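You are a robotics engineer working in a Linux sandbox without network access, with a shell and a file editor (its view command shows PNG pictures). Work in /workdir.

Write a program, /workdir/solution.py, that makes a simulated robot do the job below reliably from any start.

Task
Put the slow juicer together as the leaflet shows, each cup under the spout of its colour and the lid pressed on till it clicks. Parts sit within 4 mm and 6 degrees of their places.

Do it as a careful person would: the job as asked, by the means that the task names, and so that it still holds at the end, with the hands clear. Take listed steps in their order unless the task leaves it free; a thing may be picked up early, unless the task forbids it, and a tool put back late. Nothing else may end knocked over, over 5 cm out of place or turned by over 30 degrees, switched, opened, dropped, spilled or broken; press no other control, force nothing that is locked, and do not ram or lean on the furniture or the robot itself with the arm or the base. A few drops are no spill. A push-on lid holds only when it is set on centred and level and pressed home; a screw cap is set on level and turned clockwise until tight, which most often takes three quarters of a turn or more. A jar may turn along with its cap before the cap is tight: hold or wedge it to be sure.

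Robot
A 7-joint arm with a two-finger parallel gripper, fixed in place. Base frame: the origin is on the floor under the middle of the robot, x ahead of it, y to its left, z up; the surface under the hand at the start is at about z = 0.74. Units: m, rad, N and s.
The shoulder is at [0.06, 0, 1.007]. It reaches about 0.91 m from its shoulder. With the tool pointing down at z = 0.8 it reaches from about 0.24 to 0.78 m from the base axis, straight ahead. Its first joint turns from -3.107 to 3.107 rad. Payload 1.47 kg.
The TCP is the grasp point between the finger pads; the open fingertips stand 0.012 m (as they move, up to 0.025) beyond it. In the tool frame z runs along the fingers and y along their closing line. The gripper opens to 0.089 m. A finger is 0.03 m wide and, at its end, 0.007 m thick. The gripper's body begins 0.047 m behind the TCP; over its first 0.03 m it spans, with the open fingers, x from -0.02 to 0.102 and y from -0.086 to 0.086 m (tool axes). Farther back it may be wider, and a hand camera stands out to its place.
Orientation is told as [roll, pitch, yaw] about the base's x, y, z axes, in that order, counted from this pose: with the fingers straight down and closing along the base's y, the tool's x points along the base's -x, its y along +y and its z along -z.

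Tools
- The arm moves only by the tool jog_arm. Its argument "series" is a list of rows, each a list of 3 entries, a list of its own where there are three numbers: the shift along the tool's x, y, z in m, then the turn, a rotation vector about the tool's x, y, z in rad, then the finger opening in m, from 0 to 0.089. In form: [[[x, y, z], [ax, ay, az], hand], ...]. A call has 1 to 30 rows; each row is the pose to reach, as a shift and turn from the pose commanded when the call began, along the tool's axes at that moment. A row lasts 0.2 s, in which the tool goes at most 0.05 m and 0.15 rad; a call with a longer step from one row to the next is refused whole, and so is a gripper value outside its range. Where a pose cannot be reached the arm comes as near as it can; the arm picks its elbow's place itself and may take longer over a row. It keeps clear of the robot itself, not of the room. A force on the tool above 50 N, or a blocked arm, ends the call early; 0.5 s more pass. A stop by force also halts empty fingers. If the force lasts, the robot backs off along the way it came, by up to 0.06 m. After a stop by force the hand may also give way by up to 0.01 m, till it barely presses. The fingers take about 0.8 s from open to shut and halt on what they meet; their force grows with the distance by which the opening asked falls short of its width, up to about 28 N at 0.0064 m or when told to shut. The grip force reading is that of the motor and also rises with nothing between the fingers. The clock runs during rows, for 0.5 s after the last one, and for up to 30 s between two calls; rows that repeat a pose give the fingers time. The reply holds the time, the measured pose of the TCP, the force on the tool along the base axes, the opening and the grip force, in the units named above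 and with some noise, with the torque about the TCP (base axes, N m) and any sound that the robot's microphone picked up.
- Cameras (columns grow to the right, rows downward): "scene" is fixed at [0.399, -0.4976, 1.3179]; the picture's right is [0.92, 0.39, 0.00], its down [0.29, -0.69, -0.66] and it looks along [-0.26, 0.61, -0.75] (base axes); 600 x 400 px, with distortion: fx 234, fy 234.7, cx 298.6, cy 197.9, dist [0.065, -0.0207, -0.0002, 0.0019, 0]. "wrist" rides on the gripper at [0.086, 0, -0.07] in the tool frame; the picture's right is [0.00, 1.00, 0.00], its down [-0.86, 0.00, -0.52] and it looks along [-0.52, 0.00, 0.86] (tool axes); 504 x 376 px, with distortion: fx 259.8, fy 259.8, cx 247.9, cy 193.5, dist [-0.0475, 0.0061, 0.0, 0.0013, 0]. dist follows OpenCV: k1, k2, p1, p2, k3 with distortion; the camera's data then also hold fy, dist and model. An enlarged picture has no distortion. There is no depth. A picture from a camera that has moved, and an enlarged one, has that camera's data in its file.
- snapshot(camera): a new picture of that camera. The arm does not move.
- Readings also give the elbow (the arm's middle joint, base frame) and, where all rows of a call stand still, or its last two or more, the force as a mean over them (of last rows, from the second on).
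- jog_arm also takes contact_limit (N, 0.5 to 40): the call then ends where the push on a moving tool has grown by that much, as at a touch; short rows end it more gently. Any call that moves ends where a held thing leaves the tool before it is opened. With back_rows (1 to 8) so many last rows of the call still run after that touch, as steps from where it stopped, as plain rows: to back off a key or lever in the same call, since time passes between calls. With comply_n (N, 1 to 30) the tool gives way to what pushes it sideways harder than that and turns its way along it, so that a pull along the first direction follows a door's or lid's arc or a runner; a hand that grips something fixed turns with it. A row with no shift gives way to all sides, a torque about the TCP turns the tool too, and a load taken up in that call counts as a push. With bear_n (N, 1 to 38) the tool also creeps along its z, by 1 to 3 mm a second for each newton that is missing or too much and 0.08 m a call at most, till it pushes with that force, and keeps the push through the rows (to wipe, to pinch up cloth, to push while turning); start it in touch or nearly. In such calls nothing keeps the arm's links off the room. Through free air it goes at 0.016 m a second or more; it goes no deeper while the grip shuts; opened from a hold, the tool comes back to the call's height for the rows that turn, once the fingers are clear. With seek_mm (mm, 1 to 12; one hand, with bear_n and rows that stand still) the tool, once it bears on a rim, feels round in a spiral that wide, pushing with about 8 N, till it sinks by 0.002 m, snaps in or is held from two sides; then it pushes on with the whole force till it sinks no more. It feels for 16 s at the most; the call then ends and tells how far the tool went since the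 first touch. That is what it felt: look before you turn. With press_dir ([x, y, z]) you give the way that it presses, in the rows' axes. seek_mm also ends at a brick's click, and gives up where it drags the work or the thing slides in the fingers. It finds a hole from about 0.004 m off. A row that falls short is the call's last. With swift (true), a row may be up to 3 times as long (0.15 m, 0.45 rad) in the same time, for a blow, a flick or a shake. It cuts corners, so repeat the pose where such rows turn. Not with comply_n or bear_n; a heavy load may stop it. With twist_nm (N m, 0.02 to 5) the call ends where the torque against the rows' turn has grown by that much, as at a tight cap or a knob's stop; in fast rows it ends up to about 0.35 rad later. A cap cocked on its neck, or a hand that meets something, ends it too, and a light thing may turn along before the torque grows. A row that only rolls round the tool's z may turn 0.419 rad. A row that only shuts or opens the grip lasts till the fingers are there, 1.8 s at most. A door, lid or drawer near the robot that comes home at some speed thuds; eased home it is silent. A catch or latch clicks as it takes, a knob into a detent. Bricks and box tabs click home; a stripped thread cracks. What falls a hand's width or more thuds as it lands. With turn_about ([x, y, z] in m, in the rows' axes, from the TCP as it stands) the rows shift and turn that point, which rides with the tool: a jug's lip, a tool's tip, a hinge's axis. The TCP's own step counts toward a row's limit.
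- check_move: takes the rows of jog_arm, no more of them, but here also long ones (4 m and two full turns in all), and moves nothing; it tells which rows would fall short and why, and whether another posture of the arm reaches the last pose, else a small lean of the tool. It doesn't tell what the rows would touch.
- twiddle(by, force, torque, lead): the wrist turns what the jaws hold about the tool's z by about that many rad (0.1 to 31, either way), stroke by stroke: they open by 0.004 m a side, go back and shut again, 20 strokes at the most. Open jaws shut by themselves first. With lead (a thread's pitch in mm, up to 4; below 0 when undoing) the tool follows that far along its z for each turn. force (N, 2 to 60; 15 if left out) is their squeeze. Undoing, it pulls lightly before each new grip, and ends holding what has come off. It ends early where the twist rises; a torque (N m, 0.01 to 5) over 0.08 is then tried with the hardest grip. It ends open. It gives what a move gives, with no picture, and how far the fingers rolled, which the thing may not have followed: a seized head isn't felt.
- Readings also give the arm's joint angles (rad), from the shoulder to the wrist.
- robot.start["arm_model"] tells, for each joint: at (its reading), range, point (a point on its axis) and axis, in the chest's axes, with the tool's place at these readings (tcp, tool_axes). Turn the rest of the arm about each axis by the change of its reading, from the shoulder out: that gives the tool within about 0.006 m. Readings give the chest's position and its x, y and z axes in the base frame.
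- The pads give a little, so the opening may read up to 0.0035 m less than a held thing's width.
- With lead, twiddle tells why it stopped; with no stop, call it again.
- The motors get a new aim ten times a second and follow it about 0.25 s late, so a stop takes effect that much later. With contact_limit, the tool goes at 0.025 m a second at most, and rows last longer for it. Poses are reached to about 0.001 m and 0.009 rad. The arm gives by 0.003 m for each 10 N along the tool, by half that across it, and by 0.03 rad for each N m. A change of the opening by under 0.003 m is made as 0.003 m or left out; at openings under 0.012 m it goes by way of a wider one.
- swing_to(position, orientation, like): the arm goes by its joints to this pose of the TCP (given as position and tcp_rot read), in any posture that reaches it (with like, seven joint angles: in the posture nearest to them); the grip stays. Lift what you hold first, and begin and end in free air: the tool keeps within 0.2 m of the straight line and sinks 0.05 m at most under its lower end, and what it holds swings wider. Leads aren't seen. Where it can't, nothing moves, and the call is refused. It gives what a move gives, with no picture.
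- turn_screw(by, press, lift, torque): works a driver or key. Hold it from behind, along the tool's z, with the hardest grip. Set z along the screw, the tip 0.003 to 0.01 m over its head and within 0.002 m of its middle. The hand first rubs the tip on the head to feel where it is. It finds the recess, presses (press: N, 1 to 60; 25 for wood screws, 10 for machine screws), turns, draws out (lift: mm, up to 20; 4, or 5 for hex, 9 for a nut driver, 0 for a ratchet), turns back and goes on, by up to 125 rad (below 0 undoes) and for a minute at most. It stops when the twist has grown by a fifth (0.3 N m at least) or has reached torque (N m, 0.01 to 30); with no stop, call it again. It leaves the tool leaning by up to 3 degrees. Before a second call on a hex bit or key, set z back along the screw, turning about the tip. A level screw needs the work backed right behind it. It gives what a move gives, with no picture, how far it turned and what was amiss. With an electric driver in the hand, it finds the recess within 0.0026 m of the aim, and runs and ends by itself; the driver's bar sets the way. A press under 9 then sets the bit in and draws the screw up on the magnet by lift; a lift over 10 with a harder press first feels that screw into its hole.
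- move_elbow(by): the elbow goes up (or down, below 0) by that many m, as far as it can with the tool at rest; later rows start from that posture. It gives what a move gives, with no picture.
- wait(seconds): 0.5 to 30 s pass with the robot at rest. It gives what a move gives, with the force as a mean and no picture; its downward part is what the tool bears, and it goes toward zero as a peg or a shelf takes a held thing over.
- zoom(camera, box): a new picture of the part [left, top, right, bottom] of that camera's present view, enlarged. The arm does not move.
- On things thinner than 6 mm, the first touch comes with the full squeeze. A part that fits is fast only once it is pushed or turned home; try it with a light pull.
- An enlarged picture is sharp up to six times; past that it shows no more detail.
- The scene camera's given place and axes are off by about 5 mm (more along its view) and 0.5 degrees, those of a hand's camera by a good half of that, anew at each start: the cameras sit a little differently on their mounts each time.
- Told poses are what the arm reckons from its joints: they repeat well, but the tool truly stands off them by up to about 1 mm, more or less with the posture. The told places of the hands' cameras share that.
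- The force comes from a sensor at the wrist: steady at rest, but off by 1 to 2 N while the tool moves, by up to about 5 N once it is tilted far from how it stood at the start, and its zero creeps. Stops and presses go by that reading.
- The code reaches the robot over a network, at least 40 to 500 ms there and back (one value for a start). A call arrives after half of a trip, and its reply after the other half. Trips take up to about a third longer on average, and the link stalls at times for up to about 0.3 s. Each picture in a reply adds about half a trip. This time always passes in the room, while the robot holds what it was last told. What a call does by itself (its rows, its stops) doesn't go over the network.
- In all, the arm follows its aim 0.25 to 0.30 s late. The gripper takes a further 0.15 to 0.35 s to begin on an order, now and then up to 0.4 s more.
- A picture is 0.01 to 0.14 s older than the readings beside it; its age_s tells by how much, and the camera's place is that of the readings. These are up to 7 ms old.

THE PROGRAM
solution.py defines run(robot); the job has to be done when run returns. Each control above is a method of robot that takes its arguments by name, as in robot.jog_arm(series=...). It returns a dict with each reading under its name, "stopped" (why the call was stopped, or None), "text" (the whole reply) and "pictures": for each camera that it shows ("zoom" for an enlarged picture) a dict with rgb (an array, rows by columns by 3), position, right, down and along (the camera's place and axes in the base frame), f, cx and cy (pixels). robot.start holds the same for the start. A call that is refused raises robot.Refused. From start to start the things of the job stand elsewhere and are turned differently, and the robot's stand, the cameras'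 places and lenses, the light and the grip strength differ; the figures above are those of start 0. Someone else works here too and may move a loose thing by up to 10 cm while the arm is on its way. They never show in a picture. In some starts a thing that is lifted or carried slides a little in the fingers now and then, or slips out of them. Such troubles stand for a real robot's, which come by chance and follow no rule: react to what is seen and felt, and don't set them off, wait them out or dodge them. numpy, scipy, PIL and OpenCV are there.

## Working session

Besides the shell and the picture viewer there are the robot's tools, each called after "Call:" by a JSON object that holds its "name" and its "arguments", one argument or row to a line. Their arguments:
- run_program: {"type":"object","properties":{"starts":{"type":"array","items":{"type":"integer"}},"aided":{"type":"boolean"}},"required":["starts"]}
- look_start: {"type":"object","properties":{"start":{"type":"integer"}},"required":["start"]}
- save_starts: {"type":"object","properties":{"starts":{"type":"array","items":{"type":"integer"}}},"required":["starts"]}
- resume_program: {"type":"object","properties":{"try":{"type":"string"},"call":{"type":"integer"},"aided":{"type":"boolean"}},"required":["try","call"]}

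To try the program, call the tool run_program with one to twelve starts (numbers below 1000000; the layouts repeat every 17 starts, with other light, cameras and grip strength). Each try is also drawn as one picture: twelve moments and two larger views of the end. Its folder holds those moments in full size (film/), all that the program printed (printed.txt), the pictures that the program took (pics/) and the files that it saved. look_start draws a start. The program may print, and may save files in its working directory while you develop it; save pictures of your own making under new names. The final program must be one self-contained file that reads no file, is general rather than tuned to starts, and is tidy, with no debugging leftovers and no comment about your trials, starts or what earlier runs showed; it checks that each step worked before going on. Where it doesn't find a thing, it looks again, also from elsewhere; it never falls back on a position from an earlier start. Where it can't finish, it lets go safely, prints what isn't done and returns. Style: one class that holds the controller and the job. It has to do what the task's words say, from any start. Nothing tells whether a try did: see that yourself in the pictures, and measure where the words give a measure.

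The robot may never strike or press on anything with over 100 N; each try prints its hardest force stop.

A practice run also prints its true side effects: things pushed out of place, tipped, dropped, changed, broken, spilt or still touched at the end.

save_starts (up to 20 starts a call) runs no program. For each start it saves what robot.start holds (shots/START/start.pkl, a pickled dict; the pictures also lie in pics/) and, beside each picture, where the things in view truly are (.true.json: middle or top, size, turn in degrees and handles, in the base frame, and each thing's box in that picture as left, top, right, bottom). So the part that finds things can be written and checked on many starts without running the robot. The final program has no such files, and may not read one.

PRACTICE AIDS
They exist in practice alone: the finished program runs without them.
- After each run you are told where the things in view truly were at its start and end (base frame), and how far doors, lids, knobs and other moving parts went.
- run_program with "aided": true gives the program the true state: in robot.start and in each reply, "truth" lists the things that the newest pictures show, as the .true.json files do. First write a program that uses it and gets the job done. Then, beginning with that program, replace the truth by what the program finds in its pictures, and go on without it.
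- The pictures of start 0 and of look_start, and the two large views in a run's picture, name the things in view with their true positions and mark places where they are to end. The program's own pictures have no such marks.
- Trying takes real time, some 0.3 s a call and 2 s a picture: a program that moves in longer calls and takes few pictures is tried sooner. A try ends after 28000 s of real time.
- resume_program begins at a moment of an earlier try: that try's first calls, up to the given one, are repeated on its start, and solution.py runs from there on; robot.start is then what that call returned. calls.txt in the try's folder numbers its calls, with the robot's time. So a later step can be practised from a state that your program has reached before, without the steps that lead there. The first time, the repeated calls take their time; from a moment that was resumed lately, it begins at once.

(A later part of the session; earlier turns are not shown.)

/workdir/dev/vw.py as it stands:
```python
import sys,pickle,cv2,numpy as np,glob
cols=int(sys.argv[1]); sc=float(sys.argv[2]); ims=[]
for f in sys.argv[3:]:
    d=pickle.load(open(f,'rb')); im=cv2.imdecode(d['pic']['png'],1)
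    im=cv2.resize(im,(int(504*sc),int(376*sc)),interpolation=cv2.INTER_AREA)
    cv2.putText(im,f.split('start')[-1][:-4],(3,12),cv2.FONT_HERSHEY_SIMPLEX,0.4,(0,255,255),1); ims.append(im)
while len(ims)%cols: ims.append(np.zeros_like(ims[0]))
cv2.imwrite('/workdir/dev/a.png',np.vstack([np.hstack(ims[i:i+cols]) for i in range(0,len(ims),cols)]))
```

```bash
cd /workdir && grep -h -A2 "^REFUSED" runs/023_start115/log.txt runs/023_start116/log.txt | cut -c1-250 | head -12; grep -h "^confirm\|^overview\|^search pulp" runs/023_start11[56]/log.txt | cut -c1-200; python dev/vw.py 4 .75 runs/023_start115/v0{68,71,74,84}_* runs/023_start115/v{093,098,101,104}_*; ls runs/023_start115/*.pkl | tail -12 | xargs -n1 basename | tr '\n' ' '
```

```text
REFUSED swing_to it found no way there; nothing moved
  #82 jog 8  t 161.2 [-0.177, 0.4961, 1.2507] [0.0, 0.448, -1.128] F [-0.3, 0.0, 0.1] T [0.01, -0.03, -0.02] g 0.0784 0.1 q [0.29, 1.38, 0.0] ["out of reach, approached as far as the arm can: row 2 (row 2: the arm would meet the robot's body; short b
  #83 jog 6  t 162.2 [-0.1768, 0.4962, 1.2506] [-0.002, 0.448, -1.128] F [-0.1, -0.1, 0.0] T [0.03, -0.02, -0.02] g 0.0784 0.1 q [0.29, 1.38, 0.0] ["out of reach, approached as far as the arm can: row 1 (row 1: the arm would meet the robot's body; sh
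--
REFUSED swing_to it found no way there; nothing moved
  #98 jog 8  t 181.5 [-0.1873, 0.4913, 1.2508] [-0.005, 0.449, -1.103] F [0.3, -0.1, -0.2] T [0.04, 0.02, 0.0] g 0.0784 0.1 q [1.58, 1.38, 0.01] 
  #99 jog 2  t 182.7 [-0.1884, 0.4906, 1.2499] [-0.003, 0.449, -1.103] F [0.2, -0.4, -0.1] T [0.07, 0.03, -0.01] g 0.0784 0.0 q [1.61, 1.39, 0.03] 
REFUSED swing_to it found no way there; nothing moved
  #102 jog 8  t 186.0 [-0.3227, 0.3954, 1.2498] [0.007, 0.45, -0.801] F [0.3, -0.3, 0.2] T [0.05, 0.03, -0.01] g 0.0784 0.0 q [1.8, 1.36, 0.34] 
  #103 jog 2  t 187.3 [-0.321, 0.3959, 1.2495] [-0.003, 0.452, -0.805] F [-0.1, -0.3, 0.2] T [0.04, -0.02, -0.04] g 0.0784 0.1 q [1.81, 1.37, 0.34] 
--
REFUSED swing_to it found no way there; nothing moved
search pulp cup #24 q 0.77 d [0. 0. 0.] [ 0. -0.  0.] at [0.1594 0.5003 0.7898] err [ 0.4  1.3 -2.2] ttilt 0 tyaw -52.0 yaw 0.0 tilt 0.2
search pulp cup #74 q 0.53 d [0. 0. 0.] [ 0.  0. -0.] at [-0.1994  0.6974  0.7666] err [-405.4   85.4  -33.4] ttilt 48 tyaw -62.0 yaw 44.9 tilt 89.1
confirm pulp cup #84 q 0.46 d [ 2.3 -2.3  2.7] [0.3 2.3 0. ] at [-0.1969  0.6949  0.7674] err [-402.9   82.9  -32.6] ttilt 48 tyaw -62.0 yaw -135.2 tilt 91.4 0.68
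confirm pulp cup #84 q 0.35 d [ -6.9 -12.5   2.6] [ 0.3  5.1 -0. ] at [-0.2063  0.6851  0.765 ] err [-412.3   73.1  -35. ] ttilt 48 tyaw -62.0 yaw 45.0 tilt 96.0 0.74
confirm pulp cup #93 q 0.32 d [  6.2  -1.2 -10.9] [-3.4 -0.2 -0. ] at [0.3747 0.3264 0.7912] err [ 168.7 -285.6   -8.8] ttilt 48 tyaw -62.0 yaw 64.0 tilt 22.4 0.99
confirm pulp cup #93 q 0.40 d [ 2.7 -0.4  2.3] [-1.6  0.6  0. ] at [0.3753 0.3262 0.805 ] err [ 169.3 -285.8    5. ] ttilt 48 tyaw -62.0 yaw 64.1 tilt 159.0 0.99
confirm pulp cup #104 q 0.50 d [ 0.6 -9.4 -2.8] [ 0.  -0.9 -0. ] at [-0.2565  0.7184  0.7691] err [-462.5  106.4  -30.9] ttilt 48 tyaw -62.0 yaw -134.9 tilt 90.5 0.82
confirm pulp cup #104 q 0.46 d [ 2.9 -5.6 -1.7] [ 1.   5.9 -0. ] at [-0.2547  0.7228  0.7646] err [-460.7  110.8  -35.4] ttilt 48 tyaw -62.0 yaw 44.5 tilt 94.6 0.85
search pulp cup #24 q 0.79 d [0. 0. 0.] [-0.  0. -0.] at [0.1018 0.4904 0.7899] err [-1.2  1.4 -2.1] ttilt 0 tyaw -90.0 yaw 0.1 tilt 0.1
search pulp cup #74 q 0.58 d [0. 0. 0.] [-0.  0. -0.] at [-0.2504  0.778   0.766 ] err [-337.4  207.    -7. ] ttilt 89 tyaw -8.0 yaw -135.0 tilt 88.4
confirm pulp cup #84 q 0.29 d [ 0.3  6.8 -7.7] [ 0.8 -0.1 -0. ] at [-0.2505  0.7853  0.7583] err [-337.5  214.3  -14.7] ttilt 89 tyaw -8.0 yaw -135.3 tilt 88.4 0.97
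confirm pulp cup #84 q 0.36 d [-1.2  4.4 -7.8] [-1.7  0.3 -0. ] at [-0.2526  0.7834  0.7579] err [-339.6  212.4  -15.1] ttilt 89 tyaw -8.0 yaw -134.8 tilt 91.9 0.95
confirm pulp cup #93 q 0.94 d [ 0.5 -0.5  0.2] [ 0.4 -0.5 -0. ] at [0.0865 0.5713 0.7735] err [-0.5  0.3  0.5] ttilt 89 tyaw -8.0 yaw -104.8 tilt 88.9 0.93
confirm pulp cup #93 q 0.72 d [ 0.7 -3.2  1.9] [-0.8  1.9 -0. ] at [0.0863 0.5686 0.7732] err [-0.7 -2.4  0.2] ttilt 89 tyaw -8.0 yaw -98.7 tilt 92.5 0.93
v068_pulp-cup_overview.pkl v071_pulp-cup_overview.pkl v074_pulp-cup_overview.pkl v077_pulp-cup_confirm.pkl v080_pulp-cup_confirm.pkl v084_pulp-cup_confirm.pkl v087_pulp-cup_confirm.pkl v090_pulp-cup_confirm.pkl v093_pulp-cup_confirm.pkl v096_pulp-cup_confirm.pkl v100_pulp-cup_confirm.pkl v104_pulp-cup_confirm.pkl Traceback (most recent call last):
  File "/workdir/dev/vw.py", line 4, in <module>
    d=pickle.load(open(f,'rb')); im=cv2.imdecode(d['pic']['png'],1)
                  ~~~~^^^^^^^^
FileNotFoundError: [Errno 2] No such file or directory: 'runs/023_start115/v098_*'
```

```bash
cd /workdir && cat -n dev/main2.py | sed -n 1,400p
```

```text
     1	"""Put the slow juicer together, guided by the wrist camera and the force sensor.
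     2	
     3	Poses are 4 x 4 matrices in the robot's base frame. A part's frame lies in the middle of its foot, with z up its
     4	axis and x toward the orange side. A grip is the tool's pose in the frame of the part that it holds.
     5	"""
     6	from collections import namedtuple
     7	
     8	import cv2
     9	import numpy as np
    10	from scipy.spatial.transform import Rotation
    11	
    12	X, Y, Z = np.eye(3)
    13	TABLE, TRAY_RIM = .74, .753
    14	TOPPLED = .8
    15	inverse = np.linalg.inv
    16	
    17	
    18	# Geometry
    19	
    20	def frame(shift=(0, 0, 0), turn=(0, 0, 0)):
    21	    shift, turn = np.broadcast_arrays(np.asarray(shift, float), np.asarray(turn, float))
    22	    pose = np.zeros(shift.shape[:-1] + (4, 4))
    23	    pose[..., :3, :3] = Rotation.from_rotvec(turn.reshape(-1, 3).copy()).as_matrix().reshape(*shift.shape, 3)
    24	    pose[..., :3, 3] = shift
    25	    pose[..., 3, 3] = 1
    26	    return pose
    27	
    28	
    29	def turned(axis, angle):
    30	    return frame(turn=np.multiply.outer(angle, axis))
    31	
    32	
    33	def raised(pose, by):
    34	    return frame(np.multiply.outer(by, Z)) @ pose
    35	
    36	
    37	def turn_of(pose):
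    38	    return Rotation.from_matrix(pose[..., :3, :3]).as_rotvec()
    39	
    40	
    41	def moved(pose, points):
    42	    return points @ np.swapaxes(pose[..., :3, :3], -1, -2) + pose[..., None, :3, 3]
    43	
    44	
    45	def apart(pose, other):
    46	    """The distance between two poses, seen from above."""
    47	    return np.linalg.norm(pose[..., :2, 3] - other[..., :2, 3], axis=-1)
    48	
    49	
    50	def tilt_of(pose):
    51	    return np.arccos(pose[..., 2, 2].clip(-1, 1))
    52	
    53	
    54	def levelled(pose):
    55	    return frame(pose[:3, 3], np.arctan2(pose[1, 0] - pose[0, 1], pose[0, 0] + pose[1, 1]) * Z)
    56	
    57	
    58	def wrap(angle):
    59	    return (angle + np.pi) % (2 * np.pi) - np.pi
    60	
    61	
    62	def hoop(radius, height, x=0, count=12):
    63	    angle = np.arange(count) * 2 * np.pi / count
    64	    return np.c_[x + radius * np.cos(angle), radius * np.sin(angle), np.full(count, height)]
    65	
    66	
    67	# The hand
    68	
    69	DOWN = turned(Y, np.pi)
    70	CAMERA = np.array([[0, -.8555, -.5177, .086], [1, 0, 0, 0], [0, -.5177, .8555, -.07], [0, 0, 0, 1]])
    71	BODY_BALLS = np.array([(x, y, z, .015) for y in (-.035, 0, .035) for x, z in (
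    72	    (-.008, -.062), (.015, -.062), (.04, -.062), (.065, -.062), (.087, -.062), (.087, -.09),
    73	    (-.022, -.078), (-.045, -.089), (-.045, -.11))] + [(0, 0, z, .05) for z in (-.13, -.17, -.21, -.25)])
    74	
    75	
    76	def fingertip(gap):
    77	    """How far the fingertips stand beyond the grasp point."""
    78	    return np.sqrt(.055 ** 2 - (gap / 2 - .009) ** 2) - .030
    79	
    80	
    81	def finger_balls(gap):
    82	    """Balls (x, y, z, radius) that cover the fingers and their links."""
    83	    tip, balls = fingertip(gap), []
    84	    for side in (-1, 1):
    85	        balls += [(x, side * (gap / 2 + .0045 + .07 * back), tip - back, .0055 + .07 * back)
    86	                  for x in (-.011, 0, .011) for back in (.005, .012, .02, .028, .036)]
    87	        pivot = side * (gap / 2 + .013), tip - .045
    88	        for root in ((side * (.05 + .25 * gap), tip - .072), (side * .015, -.065)):
    89	            balls += [(x, y, z, .012) for x in (-.005, .005) for y, z in np.linspace(pivot, root, 5)]
    90	    return np.array(balls)
    91	
    92	
    93	# The parts
    94	
    95	Shape = namedtuple('Shape', 'edges wall solid colour marks usual')
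    96	Part = namedtuple('Part', 'height solids seat entry floor wall width depth folds lying')
    97	
    98	
    99	def rims(profile, x=0, clear=False, ring=False):
   100	    """Edge samples (point, direction, the two faces that meet there) of a turned profile of (radius, height)."""
   101	    out = hoop(1, 0, count=48)
   102	    first, last = (profile[-1], profile[0]) if ring else ((0, profile[0][1]), (0, profile[-1][1]))
   103	    faces = [dr * Z - dz * out for dr, dz in np.diff([first, *profile, last], axis=0)]
   104	    return np.vstack([np.stack([x * X + r * out + z * Z, np.cross(Z, out), *((out, -out) if clear else faces[k:k + 2])], 1)
   105	                      for k, (r, z) in enumerate(profile)])
   106	
   107	
   108	def bar(start, end, *faces):
   109	    span = np.subtract(end, start)
   110	    length = np.linalg.norm(span)
   111	    return np.array([[start + share * span, span / length, *faces] for share in np.linspace(.12, .88, int(length / 3) + 1)])
   112	
   113	
   114	def spout(near, far, half, bottom, top):
   115	    levels = (bottom, -Z), (top, Z)
   116	    return np.vstack([bar((near, y, z), (far, y, z), y * Y, face) for y in (-half, half) for z, face in levels]
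   117	                     + [bar((far, -half, z), (far, half, z), far * X, face) for z, face in levels])
   118	
   119	
   120	def shape(edges, wall, colour, marks, usual, solid=True):
   121	    """How a part looks, from mm: its sharp edges, its round wall, points of a known colour and its usual match."""
   122	    edges = np.vstack(edges)
   123	    edges[:, 0] /= 1000
   124	    slices = [(r / 1000, z / 1000, (b[0] - a[0]) / (b[1] - a[1])) for a, b in zip(wall, wall[1:]) if a[1] != b[1]
   125	              for r, z in np.linspace(a, b, int(abs(b[1] - a[1]) / 5) + 4)[1:-1]]
   126	    return Shape(edges, np.array(slices), solid, np.array(colour), marks / 1000, usual)
   127	
   128	
   129	# Least and most of log red/green, log green/blue and brightness.
   130	ORANGE = (.28, .45, 0), (1, 3, 2)
   131	GREEN = (-1, .3, 0), (-.2, 2, 2)
   132	BROWN = (.06, .03, 0), (.4, .2, 1.36)
   133	GREY = (-.16, -.12, 0), (.14, .11, 1.47)
   134	BLACK = (-.16, -.12, 1.1), (.12, .1, 1.36)
   135	
   136	AXIS = np.linspace((0, 0, 10), (0, 0, 85), 12)
   137	CUP = [(26, 95), (28.8, 95), (26.9, 2)]
   138	RING = [(27.8, 16), (32.1, 17.5)]
   139	POSTS = [bar(foot, foot + 40 * Z, Z, -Z) for side in (-.1, .1) for foot in moved(turned(Z, side), hoop(51, 10, count=6))]
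   140	SHAPES = {
   141	    'base': shape([rims([(58.9, 140.5), (62.7, 142)], clear=True), rims(RING, 102, True), rims(RING, -102, True)],
   142	                  [(62.7, 142), (62, 12)], ORANGE, hoop(30, 16, 102), .45),
   143	    'juice cup': shape([rims(CUP)], CUP, ORANGE, AXIS, .42),
   144	    'cage': shape([rims([(49.5, 68.2), (52.7, 68.1), (52.7, 52), (48.9, 52.3)], ring=True),
   145	                   rims([(48.9, 8), (52.9, 8), (52.9, 0), (48.9, 0)], ring=True), *POSTS],
   146	                  [(52.7, 68), (52.7, 52)], GREEN, hoop(51.4, 66), .35, solid=False),
   147	    'strainer': shape([rims([(42.5, 82), (46.7, 82), (46.7, 64), (30, 1)])],
   148	                      [(46.7, 82), (46.7, 64), (44, 64), (30, 1)], BLACK, hoop(44.8, 80), .4),
   149	    'lid': shape([rims([(21.4, 123.4), (25.4, 125), (25.4, 56.4), (55.8, 55.5), (56.9, 14.4), (62.5, 15.6), (62.2, 5)],
   150	                       clear=True)], [(25.4, 124), (25.4, 56)], GREY, hoop(60, 12), .28, solid=False),
   151	    'bowl': shape([rims([(54.6, 58), (57.8, 57.5), (57.5, 1), (54.4, 4.1), (7.3, 2.6)], clear=True),
   152	                   spout(60, 95.3, 7.3, 14.3, 26.3), spout(-60, -95.5, 12.5, 12.3, 28)],
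   153	                  [(57.8, 57), (57.8, 1)], ORANGE, hoop(4, 22, 80), .28, solid=False),
   154	    'auger': shape([rims([(9, 91.4), (11, 89.2), (11, 70.4), (28, 56.4), (20, 0)])],
   155	                   [(11, 89), (11, 70), (28, 56), (20.5, 0)], BROWN, np.vstack([hoop(19, 55), AXIS[:4]]), .33),
   156	    'pusher': shape([rims([(22, 88.2), (25.9, 84), (25.9, 66), (20, 66), (20.1, 3)])],
   157	                    [(25.9, 84), (25.9, 66), (20, 66), (20, 3)], BLACK, AXIS, .36),
   158	    'pulp cup': shape([rims(CUP)], CUP, GREY, AXIS, .42),
   159	}
   160	
   161	# solids: the cylinders (x, radius, bottom, top) that hold the part; seat: its place (x, z) on the base;
   162	# entry: the height at which it meets the others; floor: the height that the fingers must stay above;
   163	# wall: the radius at which it is pinched, 0 to take it round; width, depth: of the grip; folds: its symmetry;
   164	# lying: its tilt and the height of its middle when it lies on its side.
   165	PARTS = {
   166	    'base': Part(.166, [(0, .063, 0, .143), (.03, .04, 0, .16), (-.03, .04, 0, .16), (.09, .06, 0, .016),
   167	                        (-.09, .06, 0, .016)], (0, 0), 0, 0, 0, 0, 0, 1, (1.57, .063)),
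   168	    'juice cup': Part(.095, [(0, .029, 0, .095)], (.102, .012), .016, 0, 0, .057, .024, 36, (1.55, .028)),
   169	    'pulp cup': Part(.095, [(0, .029, 0, .095)], (-.102, .012), .016, 0, 0, .057, .024, 36, (1.55, .028)),
   170	    'bowl': Part(.058, [(0, .058, 0, .058), (.08, .018, 0, .025), (-.08, .02, 0, .03)],
   171	                 (0, .135), .166, .160, .0562, .005, .028, 1, (1.57, .058)),
   172	    'cage': Part(.068, [(0, .053, 0, .068)], (0, .139), .193, .193, .0513, .006, .020, 6, (1.57, .053)),
   173	    'strainer': Part(.082, [(0, .047, 0, .082)], (0, .139), .207, .207, .0447, .007, .018, 36, (1.31, .039)),
   174	    'auger': Part(.091, [(0, .031, 0, .065), (0, .011, 0, .091)], (0, .143), .221, 0, 0, .022, .019, 36, (1.45, .03)),
   175	    'lid': Part(.125, [(0, .063, 0, .057), (0, .026, 0, .125)], (0, .1845), .193, 0, 0, .051, .040, 36, (1.72, .054)),
   176	    'pusher': Part(.088, [(0, .026, 0, .088)], (0, .2415), .308, .308, 0, .052, .019, 36, (1.48, .024)),
   177	}
   178	STEPS = list(PARTS)[1:]
   179	
   180	# How far a pose may be off, as shifts and turns.
   181	STANDING = [.005, .005, .003, .01, .01, .1]
   182	FALLEN = [.005, .005, .005, .06, .06, .1]
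   183	HELD = [.0015, .0015, .005, .01, .02, .03]
   184	SEATED = [.0015, .0015, .004, .01, .01, .03]
   185	MOUNT = [.002, .002, .002, .005, .005, .005]
   186	
   187	
   188	def middle_of(name):
   189	    return frame(PARTS[name].height / 2 * Z)
   190	
   191	
   192	# Matching shapes with pictures
   193	
   194	View = namedtuple('View', 'camera focal centre edges colours')
   195	
   196	
   197	def project(view, points):
   198	    return points[..., :2] / np.maximum(points[..., 2:], .005) * view.focal + view.centre
   199	
   200	
   201	def sample(image, pixels):
   202	    batches = np.array_split(np.float32(pixels.reshape(len(pixels), -1, 2)), len(pixels) // 30000 + 1)
   203	    return np.vstack([cv2.remap(image, some, None, cv2.INTER_LINEAR) for some in batches]).reshape(*pixels.shape[:-1], -1)
   204	
   205	
   206	def digest(picture, gap):
   207	    """Reduce a picture to thin edges and colours, each with a last layer that is 0 on the fingers."""
   208	    camera = frame(picture['position'])
   209	    camera[:3, :3] = np.transpose([picture[axis] for axis in ('right', 'down', 'along')])
   210	    view = View(camera, picture['f'], np.array([picture['cx'], picture['cy']]), None, None)
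   211	    rgb = picture['rgb'].astype(np.float32)
   212	    tone = cv2.GaussianBlur(np.log(rgb + 80), (0, 0), 1)
   213	    slope = ((cv2.Sobel(tone, -1, 1, 0) + 1j * cv2.Sobel(tone, -1, 0, 1)) ** 2).mean(2)
   214	    size, angle = abs(slope), np.angle(slope)
   215	    pixels, across = np.dstack(np.indices(size.shape)[::-1]), np.dstack([np.cos(angle / 2), np.sin(angle / 2)])
   216	    ridge = size >= np.maximum(sample(size, pixels + across), sample(size, pixels - across))[..., 0]
   217	    strength = 1.5 * ridge * size / (size + 16 * np.percentile(size, 30) + 1e-6)
   218	    edges = cv2.GaussianBlur(np.dstack([strength, strength * np.cos(angle), strength * np.sin(angle)]), (0, 0), .6)
   219	    colours = cv2.GaussianBlur(np.log(rgb + 10), (0, 0), 1.5) @ [[1, 0, .1], [-1, 1, .1], [0, -1, .1]]
   220	    free, balls = np.ones(size.shape, np.uint8), finger_balls(gap)
   221	    places = moved(inverse(CAMERA), balls[:, :3])
   222	    for pixel, radius in zip(project(view, places), view.focal * balls[:, 3] / places[:, 2]):
   223	        cv2.circle(free, pixel.astype(int).tolist(), int(radius) + 2, 0, -1)
   224	    return view._replace(edges=np.float32(np.dstack([edges, free])), colours=np.float32(np.dstack([colours, free])))
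   225	
   226	
   227	def outline(name, eyes, stride):
   228	    """Points and directions of a part's edges and contours, and whether they show from these eyes."""
   229	    model, eyes = SHAPES[name], eyes[:, None]
   230	    points, along, *faces = model.edges[::stride].swapaxes(0, 1)
   231	    seen = np.any([((eyes - points) * face).sum(-1) > 0 for face in faces], axis=0)
   232	    radius, height, slope = np.tile(model.wall[::stride], (2, 1)).T
   233	    graze = (radius + slope * (eyes[..., 2] - height)) / np.hypot(eyes[..., 0], eyes[..., 1])
   234	    angle = np.arctan2(eyes[..., 1], eyes[..., 0]) + np.repeat([1, -1], len(radius) // 2) * np.arccos(graze.clip(-1, 1))
   235	    out = np.dstack([np.cos(angle), np.sin(angle), 0 * angle])
   236	    points = np.hstack([np.tile(points, (len(eyes), 1, 1)), out * radius[:, None] + np.outer(height, Z)])
   237	    along = np.hstack([np.tile(along, (len(eyes), 1, 1)), out * slope[:, None] + Z])
   238	    seen = np.hstack([seen, abs(graze) < .9])
   239	    ray = eyes - points
   240	    flat, drift = points[..., 0] + 1j * points[..., 1], (ray[..., 0] + 1j * ray[..., 1]) / ray[..., 2]
   241	    for radius, height, _ in model.wall if model.solid else ():
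   242	        rise = height - points[..., 2]
   243	        seen &= (rise * ray[..., 2] <= 0) | (abs(flat + rise * drift) > radius - .0005)
   244	    return points, along, seen
   245	
   246	
   247	def trace(name, view, placings, reach, stride=1):
   248	    """For a part at these poses in the camera's frame, find the edges within reach (pixels) of its outline."""
   249	    points, along, seen = outline(name, inverse(placings)[:, :3, 3], stride)
   250	    pixels = project(view, moved(placings, points))
   251	    way = project(view, moved(placings, points + .001 * along)) - pixels
   252	    angle = np.arctan2(way[..., :1], -way[..., 1:]).astype(np.float32)
   253	    normals = np.dstack([np.cos(angle), np.sin(angle)])
   254	    offsets = np.arange(-int(2.2 * reach), int(2.2 * reach) + 1, dtype=np.float32)
   255	    across = np.float32(pixels)[:, :, None] + offsets[:, None] * normals[:, :, None]
   256	    strength, cos, sin, free = np.moveaxis(sample(view.edges, across), -1, 0)
   257	    agree = (cos * np.cos(2 * angle) + sin * np.sin(2 * angle)) / (strength + 1e-6)
   258	    support = strength * np.maximum(agree, 0) ** 8 * np.exp(-.5 * (offsets / reach) ** 2)
   259	    shift = (support ** 2 * offsets).sum(-1) / ((support ** 2).sum(-1) + 1e-6)
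   260	    seen &= free.min(-1) > .5
   261	    return points, normals, np.minimum(support.max(-1), 1) * seen, shift, seen
   262	
   263	
   264	def edge_match(name, views, poses, mount, reach=1.2, stride=1, doubt=30):
   265	    """How well the outline is borne out at each pose; about 1 where the part really is."""
   266	    matches = []
   267	    for some in np.array_split(poses, len(poses) // 500 + 1):
   268	        traces = [trace(name, view, inverse(view.camera @ mount) @ some, reach, stride)[2::2] for view in views]
   269	        found, shown = np.sum(traces, axis=(0, 3))
   270	        matches.append(found / (shown + doubt / stride) / SHAPES[name].usual)
   271	    return np.concatenate(matches)
   272	
   273	
   274	def colour_match(name, views, poses, mount):
   275	    model, hits, shown = SHAPES[name], .5, 1
   276	    for view in views:
   277	        found = sample(view.colours, project(view, moved(inverse(view.camera @ mount) @ poses, model.marks)))
   278	        excess = np.maximum(model.colour[0] - found[..., :3], found[..., :3] - model.colour[1]).max(-1)
   279	        hits, shown = hits + ((1 - excess / .06).clip(0, 1) * found[..., 3]).sum(1), shown + found[..., 3].sum(1)
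   280	    return hits / shown
   281	
   282	
   283	def likeness(name, views, poses, mount, reach=1.2, stride=1):
   284	    """Outline and colour together; poses that show in several views count for more."""
   285	    edges = np.minimum(edge_match(name, views, poses, mount, reach, stride, 120), reach)
   286	    return edges * np.minimum(.1 + colour_match(name, views, poses, mount), 1)
   287	
   288	
   289	def varied(poses, mount, changes, pivot):
   290	    """Apply changes: six numbers for the part, about the pivot, and perhaps six more for the camera's mount."""
   291	    if changes.shape[-1] > 6:
   292	        mount = mount @ frame(changes[..., 6:9], changes[..., 9:])
   293	    return poses @ pivot @ frame(changes[..., :3], changes[..., 3:6]) @ inverse(pivot), mount
   294	
   295	
   296	def fit(name, views, poses, mount, spread, steps, pivot=np.eye(4), widest=4):
   297	    """Pull outlines onto the pictures' edges. Steps are departures from the poses, in units of the spread."""
   298	    count = len(spread)
   299	    for reach in np.geomspace(widest, 1.1, 3 * widest):
   300	        parts, mounts = varied(poses, mount, (steps + .01 * np.eye(count + 1, count, -1)[:, None]) * spread, pivot)
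   301	        stiffness, pull = np.eye(count), -steps
   302	        for view in views:
   303	            placings = inverse(view.camera @ mounts) @ parts
   304	            points, normals, support, shift, _ = trace(name, view, placings[0], reach)
   305	            pixels = project(view, moved(placings, points))
   306	            slopes = ((pixels[1:] - pixels[0]) * normals).sum(-1).swapaxes(0, 1) / .01
   307	            weighted = .3 * support[:, None] * slopes
   308	            stiffness, pull = stiffness + weighted @ slopes.swapaxes(1, 2), pull + (weighted * shift[:, None]).sum(-1)
   309	        steps = steps + np.linalg.solve(stiffness, pull[..., None])[..., 0]
   310	    return (*varied(poses, mount, steps * spread, pivot), steps)
   311	
   312	
   313	def best(options, merits, count):
   314	    return options[np.argsort(-merits)[:count]]
   315	
   316	
   317	def scattered(name, poses, merits, each):
   318	    """The best poses in order of merit, at most so many from each place."""
   319	    poses = best(poses, merits, 800)
   320	    middles = poses @ middle_of(name)
   321	    return poses[np.tril(apart(middles[:, None], middles) < .04, -1).sum(1) < each]
   322	
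   323	
   324	class Juicer:
   325	    """The controller and the job. Steps that cannot be done raise RuntimeError."""
   326	
   327	    def __init__(self, robot):
   328	        self.robot = robot
   329	        self.read(robot.start)
   330	        self.opening = .089
   331	        model = robot.start['arm_model']
   332	        chest = frame(robot.start['chest position'])
   333	        chest[:3, :3] = np.transpose(robot.start['chest axes'])
   334	        tool = frame(model['tcp'])
   335	        tool[:3, :3] = np.transpose(model['tool_axes'])
   336	        self.rest_tool, self.rest_joints = chest @ tool, np.array(model['at'])
   337	        self.pivots = moved(chest, np.array(model['point']))
   338	        self.axes = np.array(model['axis']) @ chest[:3, :3].T
   339	        self.axes /= np.linalg.norm(self.axes, axis=1)[:, None]
   340	        self.shoulder = self.pivots[0] * [1, 1, 0]
   341	        self.random = np.random.default_rng(0)
   342	        self.mount = np.eye(4)
   343	        self.poses = {}
   344	        self.spots = {}
   345	        self.grip = None
   346	        self.done = []
   347	
   348	    # Moving the arm
   349	
   350	    def read(self, reply):
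   351	        self.reply = reply
   352	        self.tool = frame(reply['position'], Rotation.from_euler('xyz', reply['tcp_rot']).as_rotvec()) @ DOWN
   353	        self.gap = reply['finger_gap']
   354	
   355	    def polar(self, pose):
   356	        x, y, z = np.moveaxis(pose[..., :3, 3] - self.shoulder, -1, 0)
   357	        return np.arctan2(y, x), np.hypot(x, y), z
   358	
   359	    def solve(self, tools):
   360	        """Elbow-up joint angles for tool poses, whether they reach them, and where the joints then are."""
   361	        azimuth = self.polar(tools)[0]
   362	        joints = np.tile([0, .4, 0, 1.3, 0, 1.4, 0], (len(tools), 1))
   363	        joints[:, 0] = azimuth
   364	        joints[:, 6] = wrap(azimuth - np.arctan2(-tools[:, 0, 1], tools[:, 1, 1]) - np.pi)
   365	        for _ in range(20):
   366	            link, pivots, axes = np.tile(np.eye(4), (len(tools), 1, 1)), [], []
   367	            for pivot, axis, angle in zip(self.pivots, self.axes, (joints - self.rest_joints).T):
   368	                pivots.append(link[:, :3, :3] @ pivot + link[:, :3, 3])
   369	                axes.append(link[:, :3, :3] @ axis)
   370	                link = link @ frame(pivot) @ turned(axis, angle) @ frame(-pivot)
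   371	            tool, pivots, axes = link @ self.rest_tool, np.stack(pivots, 1), np.stack(axes, 1)
   372	            slopes = np.dstack([np.cross(axes, tool[:, None, :3, 3] - pivots), .3 * axes])
   373	            slopes[:, 2] = 0
   374	            error = np.hstack([(tools - tool)[:, :3, 3], .3 * turn_of(tools @ inverse(tool))])
   375	            step = np.linalg.solve(slopes @ slopes.swapaxes(1, 2) + 2e-4 * np.eye(7), slopes @ error[..., None])
   376	            joints += step[..., 0].clip(-.3, .3)
   377	            joints[:, 3] = np.maximum(joints[:, 3], .62)
   378	        joints[:, 6] = wrap(joints[:, 6])
   379	        return joints, np.linalg.norm(error, axis=1) < .001, pivots
   380	
   381	    def within_reach(self, pose):
   382	        """The pose, leaning outward just as much as the arm needs to get there."""
   383	        place = frame(pose[:3, 3])
   384	        leans = turned(-turned(Z, self.polar(pose)[0])[:3, 1], np.arange(0, 1.1, .02))
   385	        options = place @ leans @ inverse(place) @ pose
   386	        return options[np.argmax(self.solve(options)[1])]
   387	
   388	    def stance(self, place, roll=0., tilt=0.):
   389	        """The tool at a place, pointing down with its camera outward, then rolled and tilted."""
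   390	        pose = frame(place)
   391	        return pose @ turned(Z, self.polar(pose)[0] + np.pi - roll) @ DOWN @ turned(Y, tilt)
   392	
   393	    def follow(self, path, **options):
   394	        """Run through tool poses. False if the robot stopped early."""
   395	        for some in np.array_split(np.array(path), len(path) // 29 + 1):
   396	            series = [[row[:3, 3].tolist(), turn_of(row).tolist(), self.opening] for row in inverse(self.tool) @ some]
   397	            self.read(self.robot.jog_arm(series=series, **options))
   398	            if self.reply['stopped']:
   399	                return False
   400	        return True
```

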